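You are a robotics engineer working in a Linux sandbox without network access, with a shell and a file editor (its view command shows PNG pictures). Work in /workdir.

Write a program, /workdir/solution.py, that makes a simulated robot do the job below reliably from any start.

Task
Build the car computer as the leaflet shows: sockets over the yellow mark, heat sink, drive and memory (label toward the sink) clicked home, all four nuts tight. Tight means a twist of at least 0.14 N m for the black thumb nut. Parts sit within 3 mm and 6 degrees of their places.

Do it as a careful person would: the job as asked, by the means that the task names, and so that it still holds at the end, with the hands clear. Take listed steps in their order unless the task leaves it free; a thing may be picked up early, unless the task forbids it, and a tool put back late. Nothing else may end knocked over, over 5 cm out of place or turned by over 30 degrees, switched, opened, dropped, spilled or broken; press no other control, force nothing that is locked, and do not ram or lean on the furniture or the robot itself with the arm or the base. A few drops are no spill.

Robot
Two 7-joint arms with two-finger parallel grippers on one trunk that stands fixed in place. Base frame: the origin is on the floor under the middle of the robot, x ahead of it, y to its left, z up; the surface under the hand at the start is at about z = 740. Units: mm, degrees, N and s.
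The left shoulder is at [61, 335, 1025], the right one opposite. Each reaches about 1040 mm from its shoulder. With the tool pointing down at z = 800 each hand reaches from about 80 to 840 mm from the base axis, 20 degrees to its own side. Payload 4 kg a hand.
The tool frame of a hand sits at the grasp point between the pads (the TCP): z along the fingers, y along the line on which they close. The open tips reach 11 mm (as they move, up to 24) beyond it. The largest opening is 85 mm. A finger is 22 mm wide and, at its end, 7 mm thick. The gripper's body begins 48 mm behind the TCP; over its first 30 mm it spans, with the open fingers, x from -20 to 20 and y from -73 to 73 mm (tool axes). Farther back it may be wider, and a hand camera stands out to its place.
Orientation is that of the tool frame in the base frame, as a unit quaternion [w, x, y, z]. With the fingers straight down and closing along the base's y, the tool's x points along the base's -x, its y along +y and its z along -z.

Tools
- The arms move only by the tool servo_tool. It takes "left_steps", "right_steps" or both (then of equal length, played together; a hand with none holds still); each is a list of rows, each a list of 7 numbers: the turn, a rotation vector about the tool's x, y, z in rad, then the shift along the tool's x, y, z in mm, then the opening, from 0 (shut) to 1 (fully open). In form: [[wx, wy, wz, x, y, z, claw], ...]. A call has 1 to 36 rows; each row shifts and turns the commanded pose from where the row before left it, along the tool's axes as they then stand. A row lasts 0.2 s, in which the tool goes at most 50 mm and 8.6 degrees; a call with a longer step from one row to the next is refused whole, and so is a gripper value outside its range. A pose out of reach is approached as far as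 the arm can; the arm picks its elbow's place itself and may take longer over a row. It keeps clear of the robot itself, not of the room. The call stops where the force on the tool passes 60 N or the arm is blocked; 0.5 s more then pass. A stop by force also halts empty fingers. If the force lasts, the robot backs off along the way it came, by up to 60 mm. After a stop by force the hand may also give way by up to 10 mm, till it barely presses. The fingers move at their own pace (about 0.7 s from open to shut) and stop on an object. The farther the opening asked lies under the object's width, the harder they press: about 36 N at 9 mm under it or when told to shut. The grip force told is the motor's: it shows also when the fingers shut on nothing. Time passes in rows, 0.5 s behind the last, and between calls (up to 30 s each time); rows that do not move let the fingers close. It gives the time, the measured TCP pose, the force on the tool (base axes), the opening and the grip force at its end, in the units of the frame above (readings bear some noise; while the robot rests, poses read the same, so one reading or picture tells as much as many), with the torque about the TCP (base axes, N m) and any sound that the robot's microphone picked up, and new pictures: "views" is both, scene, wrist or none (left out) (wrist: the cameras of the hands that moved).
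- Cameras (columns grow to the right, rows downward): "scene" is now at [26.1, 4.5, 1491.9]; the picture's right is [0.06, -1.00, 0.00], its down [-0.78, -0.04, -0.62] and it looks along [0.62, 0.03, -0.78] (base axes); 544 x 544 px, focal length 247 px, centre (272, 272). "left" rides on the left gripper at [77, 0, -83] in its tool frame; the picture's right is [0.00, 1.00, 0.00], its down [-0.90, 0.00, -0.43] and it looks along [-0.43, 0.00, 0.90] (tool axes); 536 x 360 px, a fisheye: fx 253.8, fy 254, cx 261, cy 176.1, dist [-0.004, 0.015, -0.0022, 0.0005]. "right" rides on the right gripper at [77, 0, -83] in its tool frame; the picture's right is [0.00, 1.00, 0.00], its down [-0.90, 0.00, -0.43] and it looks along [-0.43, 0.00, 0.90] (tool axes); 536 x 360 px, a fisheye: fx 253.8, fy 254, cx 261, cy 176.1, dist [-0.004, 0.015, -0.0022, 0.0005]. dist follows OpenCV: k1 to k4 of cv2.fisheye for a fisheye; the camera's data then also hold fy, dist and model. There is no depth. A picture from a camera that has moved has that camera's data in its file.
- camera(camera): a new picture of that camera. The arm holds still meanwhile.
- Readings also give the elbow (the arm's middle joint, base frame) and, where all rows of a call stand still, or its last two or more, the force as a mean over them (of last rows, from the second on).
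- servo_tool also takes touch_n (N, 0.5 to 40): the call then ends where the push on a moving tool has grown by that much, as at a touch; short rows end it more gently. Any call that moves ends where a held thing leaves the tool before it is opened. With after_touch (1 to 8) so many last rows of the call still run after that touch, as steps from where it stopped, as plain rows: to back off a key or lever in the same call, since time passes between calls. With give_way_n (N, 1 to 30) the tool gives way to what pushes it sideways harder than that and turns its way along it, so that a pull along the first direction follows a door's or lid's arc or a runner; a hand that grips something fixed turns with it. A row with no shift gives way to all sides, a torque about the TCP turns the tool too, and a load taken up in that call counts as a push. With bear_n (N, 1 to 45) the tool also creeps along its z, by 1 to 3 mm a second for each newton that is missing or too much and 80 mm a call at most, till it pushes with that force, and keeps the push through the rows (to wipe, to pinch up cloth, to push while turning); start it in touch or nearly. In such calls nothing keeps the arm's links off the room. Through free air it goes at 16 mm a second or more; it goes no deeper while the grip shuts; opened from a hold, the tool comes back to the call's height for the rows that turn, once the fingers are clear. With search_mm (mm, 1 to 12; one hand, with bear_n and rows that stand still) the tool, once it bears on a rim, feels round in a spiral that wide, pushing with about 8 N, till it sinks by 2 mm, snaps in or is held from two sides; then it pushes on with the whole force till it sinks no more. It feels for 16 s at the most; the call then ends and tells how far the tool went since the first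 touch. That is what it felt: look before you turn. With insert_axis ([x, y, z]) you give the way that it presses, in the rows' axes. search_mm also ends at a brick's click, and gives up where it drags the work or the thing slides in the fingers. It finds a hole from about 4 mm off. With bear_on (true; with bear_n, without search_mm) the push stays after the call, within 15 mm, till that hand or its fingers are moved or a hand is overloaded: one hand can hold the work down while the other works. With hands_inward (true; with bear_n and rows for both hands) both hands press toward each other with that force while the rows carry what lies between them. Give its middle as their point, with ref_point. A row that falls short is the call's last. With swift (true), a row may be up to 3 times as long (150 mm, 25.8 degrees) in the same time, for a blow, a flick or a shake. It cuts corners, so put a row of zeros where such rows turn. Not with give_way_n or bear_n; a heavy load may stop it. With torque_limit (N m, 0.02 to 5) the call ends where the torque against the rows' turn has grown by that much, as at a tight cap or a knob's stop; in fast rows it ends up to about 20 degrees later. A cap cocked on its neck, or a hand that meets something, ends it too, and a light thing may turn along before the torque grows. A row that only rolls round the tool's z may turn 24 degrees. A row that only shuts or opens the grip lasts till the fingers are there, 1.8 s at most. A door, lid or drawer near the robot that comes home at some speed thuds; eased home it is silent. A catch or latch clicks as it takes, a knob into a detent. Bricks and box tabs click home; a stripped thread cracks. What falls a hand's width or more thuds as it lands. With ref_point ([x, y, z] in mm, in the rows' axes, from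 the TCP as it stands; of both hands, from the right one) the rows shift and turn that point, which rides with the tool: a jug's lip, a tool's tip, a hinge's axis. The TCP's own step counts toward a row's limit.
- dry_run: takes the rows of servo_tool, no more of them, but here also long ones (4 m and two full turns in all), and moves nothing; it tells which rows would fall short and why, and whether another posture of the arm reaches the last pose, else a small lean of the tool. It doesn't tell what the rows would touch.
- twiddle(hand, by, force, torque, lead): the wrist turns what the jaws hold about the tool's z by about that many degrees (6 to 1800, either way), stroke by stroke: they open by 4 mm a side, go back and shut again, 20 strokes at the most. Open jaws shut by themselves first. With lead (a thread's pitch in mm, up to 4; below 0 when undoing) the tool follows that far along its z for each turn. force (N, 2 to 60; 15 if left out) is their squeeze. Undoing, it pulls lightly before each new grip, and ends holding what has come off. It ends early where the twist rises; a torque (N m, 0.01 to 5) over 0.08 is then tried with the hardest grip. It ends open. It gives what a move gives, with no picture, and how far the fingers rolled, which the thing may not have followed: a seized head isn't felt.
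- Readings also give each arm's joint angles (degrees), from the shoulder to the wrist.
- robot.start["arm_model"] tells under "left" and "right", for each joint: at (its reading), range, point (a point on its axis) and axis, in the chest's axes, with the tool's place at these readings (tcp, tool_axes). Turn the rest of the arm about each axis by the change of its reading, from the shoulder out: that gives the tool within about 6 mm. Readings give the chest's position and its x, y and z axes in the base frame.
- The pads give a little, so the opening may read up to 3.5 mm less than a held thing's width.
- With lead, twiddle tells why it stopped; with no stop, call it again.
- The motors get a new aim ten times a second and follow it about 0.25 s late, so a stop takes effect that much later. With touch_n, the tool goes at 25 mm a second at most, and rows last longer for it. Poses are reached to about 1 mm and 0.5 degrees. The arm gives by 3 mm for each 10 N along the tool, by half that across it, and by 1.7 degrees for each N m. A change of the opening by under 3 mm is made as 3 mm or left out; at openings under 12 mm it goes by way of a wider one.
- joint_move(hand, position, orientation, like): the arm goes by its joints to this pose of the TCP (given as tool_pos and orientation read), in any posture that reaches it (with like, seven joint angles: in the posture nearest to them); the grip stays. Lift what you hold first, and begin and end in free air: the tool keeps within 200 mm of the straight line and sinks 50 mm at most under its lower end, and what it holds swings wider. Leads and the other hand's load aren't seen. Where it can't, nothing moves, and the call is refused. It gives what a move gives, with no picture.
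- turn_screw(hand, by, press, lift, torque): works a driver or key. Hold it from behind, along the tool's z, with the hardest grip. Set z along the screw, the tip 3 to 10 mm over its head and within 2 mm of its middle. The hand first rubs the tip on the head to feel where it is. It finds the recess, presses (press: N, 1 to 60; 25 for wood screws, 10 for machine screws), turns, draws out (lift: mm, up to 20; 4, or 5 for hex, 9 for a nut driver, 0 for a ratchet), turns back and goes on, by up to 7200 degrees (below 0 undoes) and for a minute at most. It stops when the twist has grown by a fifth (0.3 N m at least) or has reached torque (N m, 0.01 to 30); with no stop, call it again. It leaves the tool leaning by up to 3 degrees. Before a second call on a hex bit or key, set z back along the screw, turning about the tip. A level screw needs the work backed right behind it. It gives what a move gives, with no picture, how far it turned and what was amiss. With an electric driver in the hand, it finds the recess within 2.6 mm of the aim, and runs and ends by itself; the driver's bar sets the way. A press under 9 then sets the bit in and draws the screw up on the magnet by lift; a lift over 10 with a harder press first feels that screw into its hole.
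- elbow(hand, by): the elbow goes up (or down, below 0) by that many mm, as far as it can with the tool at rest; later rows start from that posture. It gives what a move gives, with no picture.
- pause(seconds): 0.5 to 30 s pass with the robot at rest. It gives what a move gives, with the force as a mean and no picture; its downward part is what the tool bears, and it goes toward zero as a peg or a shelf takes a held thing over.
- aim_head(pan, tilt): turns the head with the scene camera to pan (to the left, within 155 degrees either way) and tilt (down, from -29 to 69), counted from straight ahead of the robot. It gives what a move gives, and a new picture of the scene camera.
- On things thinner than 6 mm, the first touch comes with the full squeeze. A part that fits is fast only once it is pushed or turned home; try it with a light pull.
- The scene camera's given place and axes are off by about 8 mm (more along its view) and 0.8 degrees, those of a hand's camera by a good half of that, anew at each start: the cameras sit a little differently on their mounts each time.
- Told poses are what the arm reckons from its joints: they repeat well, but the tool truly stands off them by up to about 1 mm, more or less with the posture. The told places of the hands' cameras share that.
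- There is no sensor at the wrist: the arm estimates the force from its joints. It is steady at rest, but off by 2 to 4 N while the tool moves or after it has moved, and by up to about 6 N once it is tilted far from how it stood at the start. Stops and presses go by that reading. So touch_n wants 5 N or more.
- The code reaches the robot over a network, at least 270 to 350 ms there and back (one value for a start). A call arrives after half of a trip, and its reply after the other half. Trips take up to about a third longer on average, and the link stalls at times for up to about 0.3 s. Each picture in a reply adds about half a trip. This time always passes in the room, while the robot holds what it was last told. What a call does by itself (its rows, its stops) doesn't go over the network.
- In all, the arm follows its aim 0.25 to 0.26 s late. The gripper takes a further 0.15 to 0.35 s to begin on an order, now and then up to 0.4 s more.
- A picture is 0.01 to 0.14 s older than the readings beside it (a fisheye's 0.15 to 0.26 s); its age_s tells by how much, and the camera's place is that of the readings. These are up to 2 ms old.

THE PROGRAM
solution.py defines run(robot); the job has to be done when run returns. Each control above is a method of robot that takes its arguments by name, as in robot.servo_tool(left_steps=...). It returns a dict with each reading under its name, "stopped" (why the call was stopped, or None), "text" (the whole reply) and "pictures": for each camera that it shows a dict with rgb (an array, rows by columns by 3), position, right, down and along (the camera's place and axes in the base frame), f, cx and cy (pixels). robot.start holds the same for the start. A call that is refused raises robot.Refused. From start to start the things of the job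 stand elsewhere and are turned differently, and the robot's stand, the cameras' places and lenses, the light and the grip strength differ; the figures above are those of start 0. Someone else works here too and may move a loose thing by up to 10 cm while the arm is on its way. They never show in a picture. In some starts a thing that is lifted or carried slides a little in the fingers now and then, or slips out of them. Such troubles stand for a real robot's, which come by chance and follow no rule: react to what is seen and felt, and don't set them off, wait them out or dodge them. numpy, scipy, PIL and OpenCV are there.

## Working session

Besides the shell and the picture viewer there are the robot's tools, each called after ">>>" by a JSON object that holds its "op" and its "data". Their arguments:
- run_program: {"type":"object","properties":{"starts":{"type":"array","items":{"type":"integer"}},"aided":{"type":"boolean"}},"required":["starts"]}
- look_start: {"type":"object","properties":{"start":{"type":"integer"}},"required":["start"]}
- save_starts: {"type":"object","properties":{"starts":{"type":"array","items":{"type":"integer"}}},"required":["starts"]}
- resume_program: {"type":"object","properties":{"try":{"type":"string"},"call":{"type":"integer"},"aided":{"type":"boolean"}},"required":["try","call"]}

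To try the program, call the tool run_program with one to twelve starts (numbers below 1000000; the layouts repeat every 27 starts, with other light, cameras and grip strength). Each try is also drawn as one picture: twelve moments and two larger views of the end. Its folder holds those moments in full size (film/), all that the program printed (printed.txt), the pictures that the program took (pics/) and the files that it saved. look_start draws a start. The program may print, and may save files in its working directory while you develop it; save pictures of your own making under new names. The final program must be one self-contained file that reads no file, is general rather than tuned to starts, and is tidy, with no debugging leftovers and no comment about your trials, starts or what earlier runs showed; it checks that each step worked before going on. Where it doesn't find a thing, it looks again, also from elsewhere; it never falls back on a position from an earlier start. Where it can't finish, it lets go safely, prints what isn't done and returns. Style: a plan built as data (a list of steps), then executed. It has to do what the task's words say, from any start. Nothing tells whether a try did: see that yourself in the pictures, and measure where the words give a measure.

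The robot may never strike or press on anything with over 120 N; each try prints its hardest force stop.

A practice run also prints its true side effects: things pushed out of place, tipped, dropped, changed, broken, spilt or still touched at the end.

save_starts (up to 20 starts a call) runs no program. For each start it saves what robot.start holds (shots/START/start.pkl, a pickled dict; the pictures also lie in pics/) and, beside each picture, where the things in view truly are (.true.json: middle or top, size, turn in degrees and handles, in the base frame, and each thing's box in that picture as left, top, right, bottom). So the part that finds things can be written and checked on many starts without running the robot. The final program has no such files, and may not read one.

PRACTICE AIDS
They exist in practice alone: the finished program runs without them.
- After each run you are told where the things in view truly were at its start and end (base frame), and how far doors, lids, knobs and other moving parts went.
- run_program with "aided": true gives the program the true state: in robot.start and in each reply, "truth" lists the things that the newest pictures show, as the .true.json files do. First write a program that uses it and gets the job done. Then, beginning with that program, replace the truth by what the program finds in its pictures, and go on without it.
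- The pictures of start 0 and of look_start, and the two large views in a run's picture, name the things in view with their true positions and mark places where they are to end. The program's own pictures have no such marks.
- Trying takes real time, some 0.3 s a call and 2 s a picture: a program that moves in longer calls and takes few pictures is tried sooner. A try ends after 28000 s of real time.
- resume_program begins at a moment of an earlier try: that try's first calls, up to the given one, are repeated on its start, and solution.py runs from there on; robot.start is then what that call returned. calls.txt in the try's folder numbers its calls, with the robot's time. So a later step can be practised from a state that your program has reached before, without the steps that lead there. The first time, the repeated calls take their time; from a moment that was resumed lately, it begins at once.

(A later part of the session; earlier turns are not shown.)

```bash
cd /workdir; cat src/00* src/01* src/02* src/04*
```

```text
"""Builds the car computer: finds the parts with the hand cameras, fits them in the leaflet's order."""
import contextlib
import functools
import itertools
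import math
import re
from collections import namedtuple

import cv2
import numpy as np
from scipy.spatial.transform import Rotation


# ---------------------------------------------------------------- geometry

UP = np.array([0.0, 0.0, 1.0])


def unit(v):
    v = np.asarray(v, float)
    return v / np.maximum(np.linalg.norm(v, axis=-1, keepdims=True), 1e-9)


def wrap(angle):
    return (angle + 180.0) % 360.0 - 180.0


def frame(at=(0, 0, 0), turn=None):
    """A 4 x 4 pose from a place and a rotation matrix."""
    pose = np.eye(4)
    pose[:3, 3] = at
    if turn is not None:
        pose[:3, :3] = turn
    return pose


def spin(axis, degrees):
    return cv2.Rodrigues(unit(axis) * math.radians(degrees))[0]


def rotation(vector):
    """The rotation matrix of a rotation vector in degrees."""
    return cv2.Rodrigues(np.radians(np.asarray(vector, float)))[0]


def rotation_vector(turn):
    return Rotation.from_matrix(turn).as_rotvec(degrees=True)


def swing(a, b):
    """The shortest rotation that takes direction a to direction b."""
    a, b = unit(a), unit(b)
    axis = np.cross(a, b)
    if np.linalg.norm(axis) < 1e-9:
        return np.eye(3) if a @ b > 0 else spin(np.cross(a, [0.6, 0.8, 0.0]), 180)
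    return spin(axis, angle_between(a, b))


def angle_between(a, b):
    return math.degrees(math.acos(np.clip(unit(a) @ unit(b), -1, 1)))


def inverse(pose):
    return frame(-pose[:3, :3].T @ pose[:3, 3], pose[:3, :3].T)


def apply(pose, points):
    return np.asarray(points, float) @ pose[:3, :3].T + pose[:3, 3]


def shifted(pose, by):
    return frame(pose[:3, 3] + by, pose[:3, :3])


def raised(pose, height):
    return shifted(pose, height * UP)


def nudged(pose, step):
    """The pose shifted by step[:3] and turned about its origin by step[3:], in its own axes."""
    return pose @ frame(step[:3], rotation(step[3:6]))


def heading(v):
    return math.degrees(math.atan2(v[1], v[0]))


def tilt_of(pose):
    return angle_between(pose[:3, 2], UP)


def flat(x, y, z, yaw):
    return frame((x, y, z), spin(UP, yaw))


def gap(a, b):
    """Distance and angle between two poses."""
    return (np.linalg.norm(a[:3, 3] - b[:3, 3]),
            np.linalg.norm(rotation_vector(a[:3, :3].T @ b[:3, :3])))


# ---------------------------------------------------------------- shapes

# How the log of (red, green, blue) changes on stepping onto a thing of each colour.
TINTS = {
    "dark": (-0.33, -0.33, -0.33), "light": (0.33, 0.33, 0.33), "green": (-0.8, 1.0, -0.2),
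    "brass": (0.5, 0.5, -1.0), "red": (1.0, -0.6, -0.4), "blue": (-1.0, 0.0, 0.8),
    "dark blue": (-0.9, -0.1, 0.4),
    "not green": (0.8, -1.0, 0.2), "any": (0.0, 0.0, 0.0),
}


def steps_along(length, pitch=2.0):
    count = max(3, min(24, int(length / pitch)))
    return (np.arange(count) + 0.5) / count


class Box:
    """A block between two corners. With no height it is a rectangular mark on a top face."""

    def __init__(self, low, high, tint=None):
        self.low, self.high, self.tint = np.array(low, float), np.array(high, float), tint

    def outline(self, eye):
        """Points, tangents and inward directions of the outline as seen from eye."""
        bounds, middle, found = (self.low, self.high), (self.low + self.high) / 2, []
        faces = (eye < self.low, eye > self.high)
        if self.low[2] == self.high[2] and not faces[1][2]:
            return found
        for k in range(3):
            i, j, length = (k + 1) % 3, (k + 2) % 3, self.high[k] - self.low[k]
            for a, b in ((0, 0), (0, 1), (1, 0), (1, 1)):
                front_i = faces[a][i] and (self.low[2] < self.high[2] or i == 2)
                front_j = faces[b][j] and (self.low[2] < self.high[2] or j == 2)
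                if length < 2.5 or front_i == front_j:
                    continue
                share = steps_along(length)
                points = np.tile(middle, (len(share), 1))
                points[:, i], points[:, j] = bounds[a][i], bounds[b][j]
                points[:, k] = self.low[k] + 0.6 + share * (length - 1.2)
                inward = middle - points
                inward[:, k] = 0
                found.append((points, np.tile(np.eye(3)[k], (len(share), 1)), unit(inward)))
        return found

    def blocks(self, eye, points, margin):
        """Whether the block, grown by margin, lies between eye and each point."""
        ray = points - eye
        ray[np.abs(ray) < 1e-9] = 1e-9
        a, b = (self.low - margin - eye) / ray, (self.high + margin - eye) / ray
        enter, leave = np.minimum(a, b).max(1), np.maximum(a, b).min(1)
        return (enter < leave) & (enter < 1) & (leave > 0) & (self.high[2] > self.low[2])

    def corners(self):
        return np.array([(x, y, z) for x in (self.low[0], self.high[0])
                         for y in (self.low[1], self.high[1]) for z in (self.low[2], self.high[2])])

    def skeleton(self):
        """Points along all edges."""
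        corners = self.corners()
        return np.concatenate([np.linspace(corners[a], corners[a | bit], 2 + int(math.dist(*corners[[a, a | bit]]) / 4))
                               for a in range(8) for bit in (1, 2, 4) if not a & bit])

    def distance(self, points):
        beyond = np.maximum(self.low - points, points - self.high)
        return np.linalg.norm(np.maximum(beyond, 0), axis=1) + np.minimum(beyond.max(1), 0)


class Rod:
    """An upright cylinder. With no height it is a round mark or a hole's rim on a top face."""

    def __init__(self, x, y, radius, z0, z1, tint=None):
        self.middle, self.radius, self.z0, self.z1, self.tint = np.array([x, y], float), radius, z0, z1, tint

    def ring(self, z, count):
        angle = np.arange(count) * 2 * math.pi / count
        outward = np.c_[np.cos(angle), np.sin(angle), np.zeros(count)]
        return np.r_[self.middle, z] + self.radius * outward, outward

    def outline(self, eye):
        found, centre = [], np.r_[self.middle, (self.z0 + self.z1) / 2]
        for z, cap_seen in ((self.z1, eye[2] > self.z1), (self.z0, eye[2] < self.z0)):
            points, outward = self.ring(z, 32 if self.radius > 5 else 20)
            if self.z0 == self.z1:
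                return [(points, np.cross(UP, outward), -outward)] if cap_seen else []
            keep = (((eye - points) * outward).sum(1) > 0) != cap_seen
            found.append((points[keep], np.cross(UP, outward[keep]), unit(centre - points[keep])))
        away = eye[:2] - self.middle
        if np.hypot(*away) > 1.5 * self.radius and self.z1 - self.z0 > 3:
            half = math.acos(self.radius / np.hypot(*away))
            z = self.z0 + steps_along(self.z1 - self.z0) * (self.z1 - self.z0)
            for angle in (math.atan2(away[1], away[0]) + half, math.atan2(away[1], away[0]) - half):
                outward = np.tile([math.cos(angle), math.sin(angle), 0.0], (len(z), 1))
                points = np.c_[np.tile(self.middle, (len(z), 1)), z] + self.radius * outward
                found.append((points, np.tile(UP, (len(z), 1)), -outward))
        return found

    def blocks(self, eye, points, margin):
        ray, start = points - eye, eye[:2] - self.middle
        ray[np.abs(ray) < 1e-9] = 1e-9
        a, b = (ray[:, :2] ** 2).sum(1), ray[:, :2] @ start
        square = b * b - a * (start @ start - (self.radius + margin) ** 2)
        root = np.sqrt(np.maximum(square, 0))
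        low, high = (self.z0 - margin - eye[2]) / ray[:, 2], (self.z1 + margin - eye[2]) / ray[:, 2]
        enter = np.maximum((-b - root) / a, np.minimum(low, high))
        leave = np.minimum((-b + root) / a, np.maximum(low, high))
        return (square > 0) & (enter < leave) & (enter < 1) & (leave > 0) & (self.z1 > self.z0)

    def corners(self):
        return np.r_[self.ring(self.z0, 16)[0], self.ring(self.z1, 16)[0]]

    def skeleton(self):
        count = 2 + int((self.z1 - self.z0) / max(self.radius, 5))
        return np.concatenate([self.ring(z, 16 if self.radius > 3 else 4)[0]
                               for z in np.linspace(self.z0, self.z1, count)])

    def distance(self, points):
        beyond = np.c_[np.hypot(*(points[:, :2] - self.middle).T) - self.radius,
                       np.maximum(self.z0 - points[:, 2], points[:, 2] - self.z1)]
        return np.linalg.norm(np.maximum(beyond, 0), axis=1) + np.minimum(beyond.max(1), 0)


def hidden(solids, pose, eye, points, margin):
    """Which points the solids at this pose hide from the eye (all in the base frame)."""
    back = inverse(pose)
    eye, points = apply(back, eye), apply(back, points)
    blocked = np.zeros(len(points), bool)
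    for solid in solids:
        blocked |= solid.blocks(eye, points, margin)
    return blocked


def corners_of(solids):
    return np.concatenate([solid.corners() for solid in solids])


def tip_reach(opening):
    """How far the finger tips reach beyond the TCP at this opening."""
    return math.sqrt(57.15 ** 2 - (opening / 2 - 5.4) ** 2) - 32.7


def finger_solids(opening):
    """The gripper's body, links and pads in its tool frame."""
    half, tip = opening / 2, tip_reach(opening)
    solids = [Box((-20, -48, -80), (20, 48, -48))]
    for side in (1, -1):
        for width, inner, outer, z0, z1 in ((11, half, half + 7.5, tip - 38, tip),
                                            (8, half + 5, half + 14, tip - 38, tip - 12),
                                            (14, half + 1, half + 32, tip - 58, tip - 36),
                                            (20, min(half, 14), max(half + 31, 62), -80, tip - 52)):
            y0, y1 = sorted((side * inner, side * outer))
            solids.append(Box((-width, y0, z0), (width, y1, z1)))
    return solids


class Body:
    """Solids together with points along their edges, for distances between bodies."""

    def __init__(self, solids):
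        self.solids, self.points = solids, np.concatenate([solid.skeleton() for solid in solids])
        self.bounds = Box(self.points.min(0), self.points.max(0))

    def distance(self, points):
        return np.min([solid.distance(points) for solid in self.solids], axis=0)

    def nearest(self, points, most):
        """The least distance of the points, or `most` if that is less."""
        points = points[self.bounds.distance(points) < most]
        return min(most, self.distance(points).min()) if len(points) else most

    def apart(self, other, offset, most):
        """The distance to another body whose pose in this one's frame is offset."""
        most = self.nearest(apply(offset, other.points), most)
        return other.nearest(apply(inverse(offset), self.points), most)


@functools.lru_cache(maxsize=None)
def hand_body(opening):
    """The fingers with the wrist and the camera."""
    return Body([*finger_solids(opening), Rod(0, 0, 46, -320, -78), Box((40, -48, -112), (101, 48, -76))])


# ---------------------------------------------------------------- the kit

TABLE = 740.0
FINGERS_DOWN = np.diag([-1.0, 1.0, -1.0])


def inside(solids, count, shell=0.0):
    """Evenly scattered points in the solids or, with shell, in a layer that far round them."""
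    corners = corners_of(solids)
    points = np.random.default_rng(1).uniform(corners.min(0) - 2 * shell, corners.max(0) + 2 * shell, (20000, 3))
    depth = np.min([solid.distance(points) for solid in solids], axis=0)
    return points[(depth > shell) & (depth < 2 * shell) if shell else depth <= 0][:count]


def turns(tilts, yaws=(0,), ways=range(0, 360, 30)):
    """Rotations by each yaw, then over by each tilt in each direction."""
    return [spin(spin(UP, way)[:, 0], tilt) @ spin(UP, yaw)
            for tilt in tilts for way in (ways if tilt % 180 else (0,)) for yaw in yaws]


class Grasp:
    """A tool pose in a part's frame whose pads, closing across `width`, pinch the point `at`.

    The tips reach `bite` beyond that point or, where `floor` is given, down to that height.
    """

    def __init__(self, at, width, yaw, pitch, floor=None, bite=None, aside=0.0, cost=0.0):
        turn = spin(UP, yaw) @ FINGERS_DOWN @ spin((0, 1, 0), pitch)
        if floor is not None:
            bite = (at[2] - floor - 11 * abs(turn[2, 0])) / -turn[2, 2]
        self.pose = frame(at + turn @ (aside, 0, bite - tip_reach(width)), turn)
        self.pinch = frame(at, turn)
        self.width, self.cost = width, cost


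def top_grasps(at, width, yaws, pitches, floors, asides=(0,)):
    """Grasps from above; the upright, central one down to the first floor is liked best."""
    return [Grasp(at, width, yaw, pitch, floor, None, aside, abs(pitch) + 2 * abs(floor - floors[0]) + abs(aside))
            for yaw in yaws for pitch in sorted({*pitches, *np.negative(pitches)}) for floor in floors for aside in asides]


def tipping_grasps(at, width, pitches, bites):
    """Slanting grasps across a part's x, for turning it over."""
    return [Grasp(at, width, 90, sign * pitch, bite=bite, aside=aside, cost=4 * (bites[0] - bite) + abs(aside))
            for pitch in pitches for sign in (1, -1) for bite in bites for aside in (0, 3, -3)]


class Kind(Body):
    """A sort of thing: its shape, where it shows which colour, how it may rest and be grasped.

    patches: (solid, colour, weight) with the main colour first. rests: (rotations, heights over the table).
    twins: the moves that leave it the same. tipping: further grasps, only for putting it down again.
    """

    def __init__(self, name, solids, patches, rests, grasps=(), tipping=(), twins=(np.eye(4),), count=1):
        super().__init__(solids)
        self.name, self.grasps, self.tipping, self.twins, self.count = name, grasps, tipping, np.array(twins), count
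        self.least_width = 0.4 * grasps[0].width if grasps else 0
        main = patches[0][0].corners()
        self.middle = main.mean(0)
        self.size = np.linalg.norm(main - self.middle, axis=1).max()
        self.marks = patches[1:]
        self.patches = [(inside([solid], 48), colour, weight) for solid, colour, weight in patches]
        self.shell = inside([patches[0][0]], 2000, 3 + self.size / 60)
        self.rests = [self.resting(turn, (0, 0, TABLE + height))
                      for rotations, heights in rests for turn in rotations for height in heights]

    def resting(self, turn, spot):
        """The pose with this rotation whose middle is over the spot and whose lowest point is at its height."""
        return frame(spot - np.r_[(turn @ self.middle)[:2], (self.points @ turn[2]).min()], turn)


def spins(step):
    return [flat(0, 0, 0, yaw) for yaw in range(0, 360, step)]


# Plates and board: origin amid the holes on the top face, sockets and yellow mark toward -x.
STUDS = [(44.0, 54.0), (44.0, -54.0), (-44.0, 54.0), (-44.0, -54.0)]
STUD_TOP = 68.0
ALL_ROUND, HALF_ROUND, QUARTER_ROUND = range(0, 360, 10), range(0, 180, 10), range(0, 90, 15)

CARD_HOLDER, DRIVE_HOLDER = Box((-50, 205, 0), (-30, 285, 6)), Box((-110, 225, 0), (-90, 265, 7.3))
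WORK = Kind("work board",
            [Box((-140, -300, -12), (140, 300, -0.1)), Box((-140, -300, 0), (140, 300, 0), "any"),
             CARD_HOLDER, DRIVE_HOLDER, Box((11, 136, 0), (119, 264, 10)), Box((7, -270, 0), (123, -130, 10)),
             *[Rod(-35, -125 - 45 * k, 2, 0, 12, "brass") for k in range(4)]],
            [(Box((-140, -300, -2), (140, 300, 2)), "grey", 1)],
            [(turns([0], range(-30, 31, 2)), [0])])
BASE = Kind("base plate",
            [Box((-68, -80, -6), (68, 80, 0), "dark"), Box((-67, -14.5, 0), (-55.6, 36, 0), "brass"),
             *[Rod(x, y, 4.8, 0, 10) for x, y in STUDS], *[Rod(x, y, 4.8, 10, 10, "brass") for x, y in STUDS],
             *[Rod(x, y, 2.1, 10, STUD_TOP, "any") for x, y in STUDS]],
            [(Box((-68, -80, -2), (68, 80, 2)), "slate", 1), (Box((-66, -13, -1), (-57, 35, 1)), "brass", 0.5)],
            [(turns([0], ALL_ROUND), [0, 12]), (turns([7], ALL_ROUND, range(0, 360, 90)), [0])],
            [grasp for x, y in STUDS
             for grasp in top_grasps((x, y, 34), 4, [heading((x, y)) + 90, heading((x, y)) - 90], [0, 15], [16, 24])])
BOARD = Kind("main board",
             [Box((-54, -64, -1.6), (54, 64, 0)), Box((-54.1, -64.1, 0), (54.1, 64.1, 0), "green"),
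              *[Rod(x, y, 2.9, 0, 0, "not green") for x, y in STUDS],
              Box((-23, -7, 0), (23, 39, 6), "dark"), Box((36, -37, 0), (44, 37, 7.5), "light"),
              Box((-4.9, -43.9, 0), (4.9, -22.1, 9), "red"), Box((-54.7, -6, 0), (-36.3, 28, 16.3), "any")],
             [(Box((-54, -64, -2), (54, 64, 2)), "green", 1.2), (Box((-4, -43, 2), (4, -23, 8)), "red", 0.4)],
             [(turns([0], ALL_ROUND), [0, 12, 22, 28])],
             top_grasps((0, 16, 4), 46, [0, 180], [0, 6, 12, 18], [1.3]))
PLATE = Kind("top plate",
             [Box((-57.6, -70, -3), (57.6, 70, 0), "any"), *[Rod(x, y, 2.4, 0, 0, "dark") for x, y in STUDS],
              Box((-23.9, -23.9, 0), (23.9, 23.9, 13), "dark")],
             [(Box((-24, -24, 0), (24, 24, 13)), "dark", 1.2)],
             [(turns([0], HALF_ROUND), [0, 12, 22])],
             top_grasps((0, 0, 8), 49, [0, 90, 180, 270], [0, 8, 16, 24], [2]), twins=spins(180))

# Small parts: origin amid the lower end. Card and drive are thin along x, the card's label toward -x.
SINK = Kind("heat sink",
            [Box((-19.9, -19.9, 0), (19.9, 19.9, 26), "dark blue")],
            [(Box((-20, -20, 0), (20, 20, 26)), "blue", 1)],
            [(turns([0], QUARTER_ROUND), [0, 12]), (turns([17, 33], QUARTER_ROUND, range(0, 360, 90)), [0])],
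            top_grasps((0, 0, 18), 40, [90, 270], [0, 12], [8, 13]),
            tipping_grasps((0, 0, 17), 40, [15, 30, 45], [7, 3]), spins(90))
CARD = Kind("memory card",
            [Box((-0.5, -33.8, 0), (0.5, 33.8, 30), "dark blue"), Box((-1.6, -31, 8), (1.6, 31, 26)),
             Box((-1.9, -23.1, 11.2), (-1.62, 23.1, 24.2), "light")],
            [(Box((-1.5, -34, 6), (1.5, 34, 30)), "dark", 1.5)],
            [(turns([0], ALL_ROUND), [13])],
            top_grasps((0, 0, 23), 3, [90, 270], [0, 12], [18]))
DRIVE = Kind("flash drive",
             [Box((-3.8, -12.2, 7), (3.8, 12.2, 35), "red"), Box((-2.2, -6, 0), (2.2, 6, 7)),
              *[Box((x, -10, 14.2), (x + 0.28, 10, 30.2), "light") for x in (-4.1, 3.82)]],
             [(Box((-4, -12, 7), (4, 12, 35)), "red", 1.3)],
             [(turns([0], range(-90, 90, 10)), [13])],
             top_grasps((0, 0, 27), 8, [90, 270], [0, 12], [19]))
SPACER = Kind("spacer",
              [Rod(0, 0, 5.9, 0, 45, "brass"), Rod(0, 0, 2.6, 45, 45, "dark")],
              [(Rod(0, 0, 5, 0, 45), "brass", 1)],
              [(turns([0]) + turns([90], ways=range(0, 180, 12)), [0, 12]), (turns([72]), [0])],
              top_grasps((0, 0, 36), 12, [90], [0, 15], [27, 33], [0, 4, -4]),
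              tipping_grasps((0, 0, 35), 12, [30, 45, 60, 75, 90], [4, 2, 1, 0, -1]),
              [twin @ flip for twin in spins(15) for flip in (np.eye(4), frame((0, 0, 45), spin((1, 0, 0), 180)))], 4)
NUT = Kind("thumb nut",
           [Rod(0, 0, 10.8, 4.5, 15, "dark"), Rod(0, 0, 5.9, 0, 4.5, "brass"), Rod(0, 0, 2.6, 15, 15, "dark")],
           [(Rod(0, 0, 10.5, 4.5, 15), "dark", 1), (Rod(0, 0, 5.5, 0, 4), "brass", 0.2)],
           [(turns([0, 90, 180]), [0, 12]), (turns([40, 140], ways=range(0, 360, 45)), [0])],
           top_grasps((0, 0, 10), 22, [90], [0], [4, 7], [0, 4, -4]),
           [*tipping_grasps((0, 0, 10), 22, range(15, 91, 15), [6, 4, 3, 2, 1]),
            *tipping_grasps((0, 0, 6.5), 22, range(105, 180, 15), [6, 4, 3, 2, 1])], spins(10), 4)
```

```bash
cd /workdir; cat src/03* src/05*
```

```text
# ---------------------------------------------------------------- pictures and edge fitting

# The hand camera's nominal pose in the tool frame.
CAMERA_IN_TOOL = frame((77.0, 0.0, -82.5), spin((0, 1, 0), -25.5) @ spin(UP, 90))


class Camera:
    """What is learnt about a hand camera: its mount's correction and how it renders grey."""

    def __init__(self):
        self.mount, self.correction = np.zeros(6), np.eye(4)
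        self.grey = np.log([155.0, 148.0, 130.0])

    def remount(self, mount):
        self.mount, self.correction = np.array(mount), nudged(np.eye(4), mount)

    def balance(self, shots):
        """Takes the bright, nearly colourless pixels (the work board's) for grey."""
        logs = np.log(np.concatenate([shot.image[:200:3, 100:-100:3].reshape(-1, 3) for shot in shots]) + 4)
        logs = logs[logs[:, 1] > np.median(logs[:, 1]) - 0.2]
        for tolerance in (0.16, 0.08):
            offset = logs - self.grey
            neutral = np.abs(offset - offset[:, 1:2]).max(1) < tolerance
            if neutral.sum() > 500:
                self.grey = np.median(logs[neutral], axis=0)


class Shot:
    """A hand camera's picture."""

    def __init__(self, picture, camera, opening):
        u, _, vt = np.linalg.svd(np.array([picture["right"], picture["down"], picture["along"]]).T)
        self.told = frame(picture["position"], u @ vt)
        self.tool = self.told @ inverse(CAMERA_IN_TOOL)
        self.camera = camera
        self.focus = np.array([picture["f"], picture["fy"]])
        self.centre = np.array([picture["cx"], picture["cy"]])
        self.lens = np.r_[picture["dist"][::-1], 1.0]
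        self.image = cv2.GaussianBlur(np.asarray(picture["rgb"], np.float32), (0, 0), 0.6)
        self.covers = [(finger_solids(opening), self.tool)]

    @property
    def pose(self):
        return self.told @ self.camera.correction

    def pixels(self, local):
        """Where points given in the camera's frame show."""
        radius = np.maximum(np.hypot(local[..., 0], local[..., 1]), 1e-9)
        angle = np.arctan2(radius, local[..., 2])
        scale = angle * np.polyval(self.lens, angle * angle) / radius
        return local[..., :2] * scale[..., None] * self.focus + self.centre

    def project(self, points):
        return self.pixels(apply(inverse(self.pose), points))

    def rays(self, pixels):
        xy = (np.asarray(pixels, float) - self.centre) / self.focus
        radius = np.maximum(np.linalg.norm(xy, axis=-1, keepdims=True), 1e-9)
        angle = radius
        for _ in range(4):
            angle = radius / np.polyval(self.lens, angle * angle)
        return np.concatenate([xy / radius * np.sin(angle), np.cos(angle)], -1) @ self.pose[:3, :3].T

    def on_level(self, pixels, z):
        """Where the rays of these pixels meet the level z."""
        rays, eye = self.rays(pixels), self.pose[:3, 3]
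        return eye + rays * (z - eye[2]) / np.minimum(rays[..., 2:], -1e-3)

    def sees(self, points, covers=(), margin=2.0):
        """Which points lie in the picture and are not behind the gripper or another cover."""
        pixels = self.project(points)
        size = np.array(self.image.shape[1::-1])
        seen = ((pixels > 5) & (pixels < size - 6)).all(1) & (np.hypot(*(pixels - self.centre).T) < 255)
        for solids, pose in [*self.covers, *covers]:
            seen &= ~hidden(solids, pose, self.pose[:3, 3], points, margin)
        return seen


def sample(image, pixels):
    pixels = pixels.astype(np.float32)
    return cv2.remap(image, pixels[..., 0], pixels[..., 1], cv2.INTER_CUBIC, borderMode=cv2.BORDER_REPLICATE)


class Edges:
    """The picture's edges that lie nearest to a thing's outline at a guessed pose."""

    def __init__(self, shot, solids, pose, reach, covers=()):
        eye = shot.pose[:3, 3]
        pieces = [(*piece, np.tile(TINTS[solid.tint], (len(piece[0]), 1)))
                  for solid in solids if solid.tint for piece in solid.outline(apply(inverse(pose), eye))]
        points, tangents, inward, tints = (np.concatenate(column) for column in zip(*pieces))
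        world = apply(pose, points)
        keep = shot.sees(world, covers) & ~hidden(solids, pose, eye, world, -0.15)
        points, tangents, inward, tints = points[keep], tangents[keep], inward[keep], tints[keep]
        self.shot, self.expected = shot, len(points)
        self.points, self.pixels, self.normals = np.zeros((0, 3)), np.zeros((0, 2)), np.zeros((0, 2))
        if not len(points):
            return
        pixels = shot.project(world[keep])
        along = unit(shot.project(apply(pose, points + 0.1 * tangents)) - pixels)
        normals = along[:, ::-1] * (1, -1)
        normals *= np.sign(((shot.project(apply(pose, points + 0.1 * inward)) - pixels) * normals).sum(1))[:, None]
        offsets = np.arange(-reach - 2, reach + 2.01, 0.5)
        line = pixels[:, None] + offsets[:, None] * normals[:, None]
        colours = sum(sample(shot.image, line + k * along[:, None]) for k in (-0.8, 0, 0.8)) / 3
        slope = np.linalg.norm(colours[:, 4:-2] - colours[:, 2:-4], axis=2)
        logs = np.log(np.maximum(colours, 0) + 8)
        change = logs[:, 6:] - logs[:, :-6]
        score = np.where(tints.any(1)[:, None], (change * tints[:, None]).sum(2), np.abs(change).mean(2))
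        offsets = offsets[3:-3]
        peak = np.zeros(slope.shape, bool)
        peak[:, 1:-1] = (slope[:, 1:-1] >= slope[:, :-2]) & (slope[:, 1:-1] > slope[:, 2:])
        score = np.where(peak & (score > 0.07) & (slope > 2.5),
                         np.sqrt(np.abs(score) * slope) * np.exp(-0.5 * (offsets / (reach + 0.5)) ** 2), 0)
        rows = np.flatnonzero(score.max(1) > 0)
        best = score[rows].argmax(1)
        before, at, after = slope[rows, best - 1], slope[rows, best], slope[rows, best + 1]
        shift = offsets[best] + 0.25 * (before - after) / np.minimum(before - 2 * at + after, -1e-6)
        self.points, self.normals = points[rows], normals[rows]
        self.pixels = pixels[rows] + shift[:, None] * normals[rows]

    def misses(self, pose):
        """How many pixels the outline at this pose lies off each edge."""
        return ((self.shot.project(apply(pose, self.points)) - self.pixels) * self.normals).sum(1)


def solve(misses, start, prior, softness, rounds=3):
    """Robust Gauss-Newton: small misses(x) in pixels, against the pull of prior(x) in sigmas."""
    x, probes = np.array(start, float), np.eye(len(start)) * 1e-3
    for _ in range(rounds):
        miss, pull = misses(x), prior(x)
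        weight = 1 / (1 + (miss / softness) ** 2) / max(softness, 0.7) ** 2
        slopes = np.array([misses(x + probe) - miss for probe in probes]) / 1e-3
        pulls = np.array([prior(x + probe) - pull for probe in probes]) / 1e-3
        x -= np.linalg.solve((slopes * weight) @ slopes.T + pulls @ pulls.T + 1e-6 * np.eye(len(x)),
                             (slopes * weight) @ miss + pulls @ pull)
    return x


def fit(solids, guess, shots, slack, reaches=(6, 4, 2.5, 1.5, 1.5), covers=(), pivot=None, step=np.zeros(6)):
    """The pose that lays the solids' outlines on the pictures' edges, and the share that matches.

    slack: how far (mm and degrees) it may plausibly be off the guess, along and about the pivot frame's axes.
    """
    pivot = frame(apply(guess, corners_of(solids).mean(0))) if pivot is None else pivot
    local = inverse(pivot) @ guess
    for reach in reaches:
        edges = [Edges(shot, solids, nudged(pivot, step) @ local, reach, covers) for shot in shots]
        step = solve(lambda x: np.concatenate([e.misses(nudged(pivot, x) @ local) for e in edges]),
                     step, lambda x: x / slack, reach / 3)
    pose = nudged(pivot, step) @ local
    close = sum((np.abs(e.misses(pose)) < 0.9).sum() for e in edges)
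    return pose, close / max(sum(e.expected for e in edges), 25)


def fit_widely(solids, guess, shots, slack, covers=(), pivot=None, good=0.9):
    """As fit, but while the match is not good it starts afresh from other poses within the slack."""
    best = fit(solids, guess, shots, slack, (4, 2.5, 1.5, 1.5), covers, pivot)
    for step in np.random.default_rng(2).normal(0, 0.8, (16, 6)) * slack:
        if best[1] >= good:
            break
        other = fit(solids, guess, shots, slack, (4, 2.5, 1.5, 1.5), covers, pivot, step)
        if other[1] > best[1] + 0.03:
            best = other
    return best


def calibrate(things, shots):
    """Refines a camera's mount together with the (solids, pose) pairs that its shots show."""
    camera, poses = shots[0].camera, [pose for _, pose in things]
    slack = np.r_[4, 4, 4, 0.5, 0.5, 0.5, np.full(6 * len(poses), 50.0)]
    for reach in (12, 9, 6, 4, 3, 2, 1.5, 1.5):
        edges = [[Edges(shot, solids, pose, reach) for shot in shots] for (solids, _), pose in zip(things, poses)]

        def misses(x):
            camera.remount(x[:6])
            return np.concatenate([e.misses(nudged(pose, step))
                                   for pose, step, seen in zip(poses, x[6:].reshape(-1, 6), edges) for e in seen])

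        x = solve(misses, np.r_[camera.mount, np.zeros(6 * len(poses))], lambda x: x / slack, reach / 3)
        share = (np.abs(misses(x)) < 0.9).sum() / max(sum(e.expected for seen in edges for e in seen), 25)
        poses = [nudged(pose, step) for pose, step in zip(poses, x[6:].reshape(-1, 6))]
    return poses, share


# ---------------------------------------------------------------- finding things

def ramp(values, none, full):
    return np.clip((values - none) / (full - none), 0, 1)


def colour_maps(shot):
    """How surely each pixel has each colour."""
    logs = np.log(shot.image + 4) - shot.camera.grey.astype(np.float32)
    level, red, blue = logs[..., 1], logs[..., 0] - logs[..., 1], logs[..., 2] - logs[..., 1]
    plain = ramp(blue, -0.33, -0.2) * ramp(red, -0.3, -0.18) * ramp(red, 0.4, 0.28)
    neutral = ramp(np.maximum(np.abs(red), np.abs(blue)), 0.2, 0.1)
    return {
        "brass": ramp(blue, -0.5, -0.8) * ramp(red, -0.1, 0.05),
        "green": ramp(red, -0.08, -0.25) * ramp(blue, 0.1, -0.05),
        "blue": np.maximum(ramp(blue - red, 0.1, 0.45) * ramp(blue, -0.05, 0.15), 0.6 * ramp(level, -1.5, -2) * plain),
        "red": ramp(red, 0.5, 0.8) * ramp(blue, -0.7, -0.45),
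        "dark": ramp(level, -0.4, -0.95) * plain,
        "slate": ramp(level, -0.25, -0.5) * neutral,
        "grey": ramp(level, -0.7, -0.4) * neutral,
        "wood": ramp(np.abs(red - 0.27), 0.2, 0.12) * ramp(np.abs(blue + 0.37), 0.27, 0.17),
    }


def open_view(shot):
    """Which pixels show the room rather than the gripper or the lens's rim."""
    height, width = shot.image.shape[:2]
    pixels = np.stack(np.meshgrid(np.arange(2, width, 4), np.arange(2, height, 4)), -1).reshape(-1, 2)
    seen = shot.sees(shot.pose[:3, 3] + 200 * shot.rays(pixels), margin=3).reshape(height // 4, -1)
    return cv2.resize(seen.astype(np.float32), (width, height), interpolation=cv2.INTER_NEAREST)


class Votes:
    """For a grid of points over the table, the share of the shots that see each colour there."""

    STEP, RISE, LEVELS = 2.5, 4.0, 15

    def __init__(self, shots, low, high, lift=0.0):
        self.shots, self.low, self.lift = shots, np.array([*low, TABLE + lift + 0.5]), lift
        self.steps = np.array([self.STEP, self.STEP, self.RISE])
        self.shape = (*np.ceil((np.array(high) - low) / self.STEP).astype(int), self.LEVELS)
        self.views, self.colours = np.zeros(self.shape, np.float32), {}
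        for shot in shots:
            first, last = (np.clip(self.cell(shot.pose[:3, 3] + r)[:2], 0, self.shape[:2]) for r in (-330, 330))
            if (last <= first).any():
                continue
            window = np.s_[first[0]:last[0], first[1]:last[1]]
            points = self.place(np.stack(np.mgrid[(*window, slice(self.LEVELS))], -1))
            pixels = shot.project(points).astype(np.float32).reshape(len(points), -1, 2)
            usable = open_view(shot)

            def gather(values):
                return cv2.remap(values * usable, pixels, None, cv2.INTER_LINEAR).reshape(points.shape[:3])

            self.views[window] += gather(1)
            for colour, values in colour_maps(shot).items():
                self.colours.setdefault(colour, np.zeros(self.shape, np.float32))[window] += gather(values)
        for values in self.colours.values():
            values /= np.maximum(self.views, 1.5)

    def cell(self, points):
        return np.round((points - self.low) / self.steps).astype(int)

    def place(self, cells):
        return self.low + cells * self.steps

    def at(self, colour, points):
        cells = np.clip(self.cell(points), 0, np.array(self.shape) - 1)
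        return (self.colours[colour] if colour else self.views)[cells[..., 0], cells[..., 1], cells[..., 2]]

    def explain(self, thing):
        """Takes out the votes that a known thing accounts for."""
        corners = thing.points
        first, last = np.clip(self.cell(np.array([corners.min(0) - 12, corners.max(0) + 15])), 0, self.shape)
        window = tuple(slice(a, b) for a, b in zip(first, last))
        points = apply(inverse(thing.pose), self.place(np.stack(np.mgrid[window], -1)))
        shape, points = points.shape[:3], points.reshape(-1, 3)
        outside = (thing.kind.distance(points) > 2.5).reshape(shape)
        for values in self.colours.values():
            values[window] *= outside
        for solid, colour, _ in thing.kind.marks:
            self.colours[colour][window] *= (solid.distance(points) > 10).reshape(shape)

    def template(self, kind, rest):
        """The (points, colour, weight) whose votes add up to the score of a pose."""
        patches = [(apply(rest, points), colour, weight) for points, colour, weight in kind.patches]
        body, shell = patches[0][0][:, 2], apply(rest, kind.shell)
        shell = shell[(shell[:, 2] > body.min()) & (shell[:, 2] < body.max())][:64]
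        return [*patches, (shell, patches[0][1], -1)]

    def score(self, kind, pose):
        return sum(weight * self.at(colour, points).mean() for points, colour, weight in self.template(kind, pose))

    def search(self, kind, least, allowed=None):
        """Yields, best first, the places where the kind's colours show, each as poses sorted by their score."""
        stride = 1 + int(kind.size / 70)
        density = cv2.blur(self.colours[kind.patches[0][1]].max(2), (int(kind.size / 3),) * 2)
        cells = stride * np.argwhere(density[::stride, ::stride] > 0.25)
        if allowed:
            cells = cells[allowed(self.low[:2] + self.STEP * cells)]
        if not len(cells):
            return
        pad = int(kind.size / self.STEP) + 10
        padded = {colour: np.pad(self.colours[colour], ((pad, pad), (pad, pad), (0, 0)))
                  for _, colour, _ in kind.patches}
        strides = np.array([(self.shape[1] + 2 * pad) * self.LEVELS, self.LEVELS, 1])
        origins = (cells + pad) @ strides[:2]
        scores = np.zeros((len(kind.rests), len(cells)), np.float32)
        for score, rest in zip(scores, kind.rests):
            for points, colour, weight in self.template(kind, rest):
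                offsets = np.round((points - (0, 0, self.low[2] - self.lift)) / self.steps).astype(int)
                offsets[:, 2] = np.clip(offsets[:, 2], 0, self.LEVELS - 1)
                score += weight * padded[colour].take(origins + (offsets @ strides)[:, None]).mean(0)
        places = np.c_[self.low[:2] + self.STEP * cells, np.full(len(cells), self.lift)]
        while scores.max() > least:
            away = np.linalg.norm(places - places[scores.max(0).argmax()], axis=1)
            near = np.flatnonzero(away < 8 + kind.size / 10)
            best = near[scores[:, near].argmax(1)]
            order = np.argsort(-scores[np.arange(len(best)), best])
            yield [shifted(kind.rests[k], places[best[k]]) for k in order]
            scores[:, away < 0.8 * kind.size + 5] = 0


class Thing:
    def __init__(self, kind, pose, match=0.0):
        self.kind, self.pose, self.match, self.fitted = kind, pose, match, False

    @property
    def middle(self):
        return apply(self.pose, self.kind.middle)

    @property
    def points(self):
        return apply(self.pose, self.kind.points)

    def distance(self, points):
        return self.kind.distance(apply(inverse(self.pose), points))


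def covers_of(things):
    return [(thing.kind.solids, thing.pose) for thing in things]


def best_shots(shots, point, count):
    seeing = [shot for shot in shots if shot.sees(np.array([point]))[0]]
    return sorted(seeing, key=lambda shot: np.linalg.norm(shot.pose[:3, 3] - point))[:count]


def lies_flat(pose):
    return np.abs(pose[2, :3]).max() > 0.9995 or abs(pose[2, 2]) < 0.03


def resting_slack(pose):
    """How far a thing may be off a resting pose: little in height and tilt where it lies flat."""
    return (3, 3, 0.3, 0.3, 0.3, 8) if lies_flat(pose) else (3, 3, 3, 7, 7, 8)


def plausible(kind, pose, others):
    """Whether a thing at this pose neither floats nor lies inside another."""
    body, points = apply(pose, kind.patches[0][0]), apply(pose, kind.points)
    if any((other.distance(body) < -0.5).mean() > 0.2 for other in others):
        return False
    return points[:, 2].min() < TABLE + 4 or any(other.distance(points).min() < 4 for other in others)


def recognise(kind, guesses, votes, others):
    """Of the guessed poses, the one whose outline and colours best match the pictures; or None."""
    middle = apply(guesses[0], kind.middle)
    shots = best_shots(votes.shots, middle, 3 if kind.size < 45 else 5)
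    others = [other for other in others if other.distance(np.array([middle]))[0] < kind.size + 30]
    guesses = [guess for guess in guesses[:60] if kind is BASE or plausible(kind, guess, others)]
    if not shots or not guesses:
        return None

    def judged(pose, share):
        points = apply(pose, kind.points)
        sunk = max([TABLE - points[:, 2].min(), *(-other.distance(points).min() for other in others)])
        doubt = 0.05 * np.clip(sunk - 2, 0, 4) + 0.06 * (not lies_flat(pose))
        return Thing(kind, pose, share + 0.5 * votes.score(kind, pose) - doubt)

    covers, level = covers_of(others), [guess for guess in guesses[8:] if abs(guess[2, 2]) > 0.999][:4]
    trials = [(Thing(kind, guess), resting_slack(guess)) for guess in guesses[:10] + level]
    for reaches, keep in (((6, 4, 2), 4), ((3, 2, 1.5), 1)):
        trials = [(judged(*fit(kind.solids, thing.pose, shots, slack, reaches, covers)), slack)
                  for thing, slack in trials]
        trials = sorted(trials, key=lambda trial: -trial[0].match)[:keep]
    best, slack = trials[0]
    if kind.size < 45 and best.match > 0.5:
        other = judged(*fit_widely(kind.solids, best.pose, shots, slack, covers, good=0.85))
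        best = other if other.match > best.match else best
    return best
```

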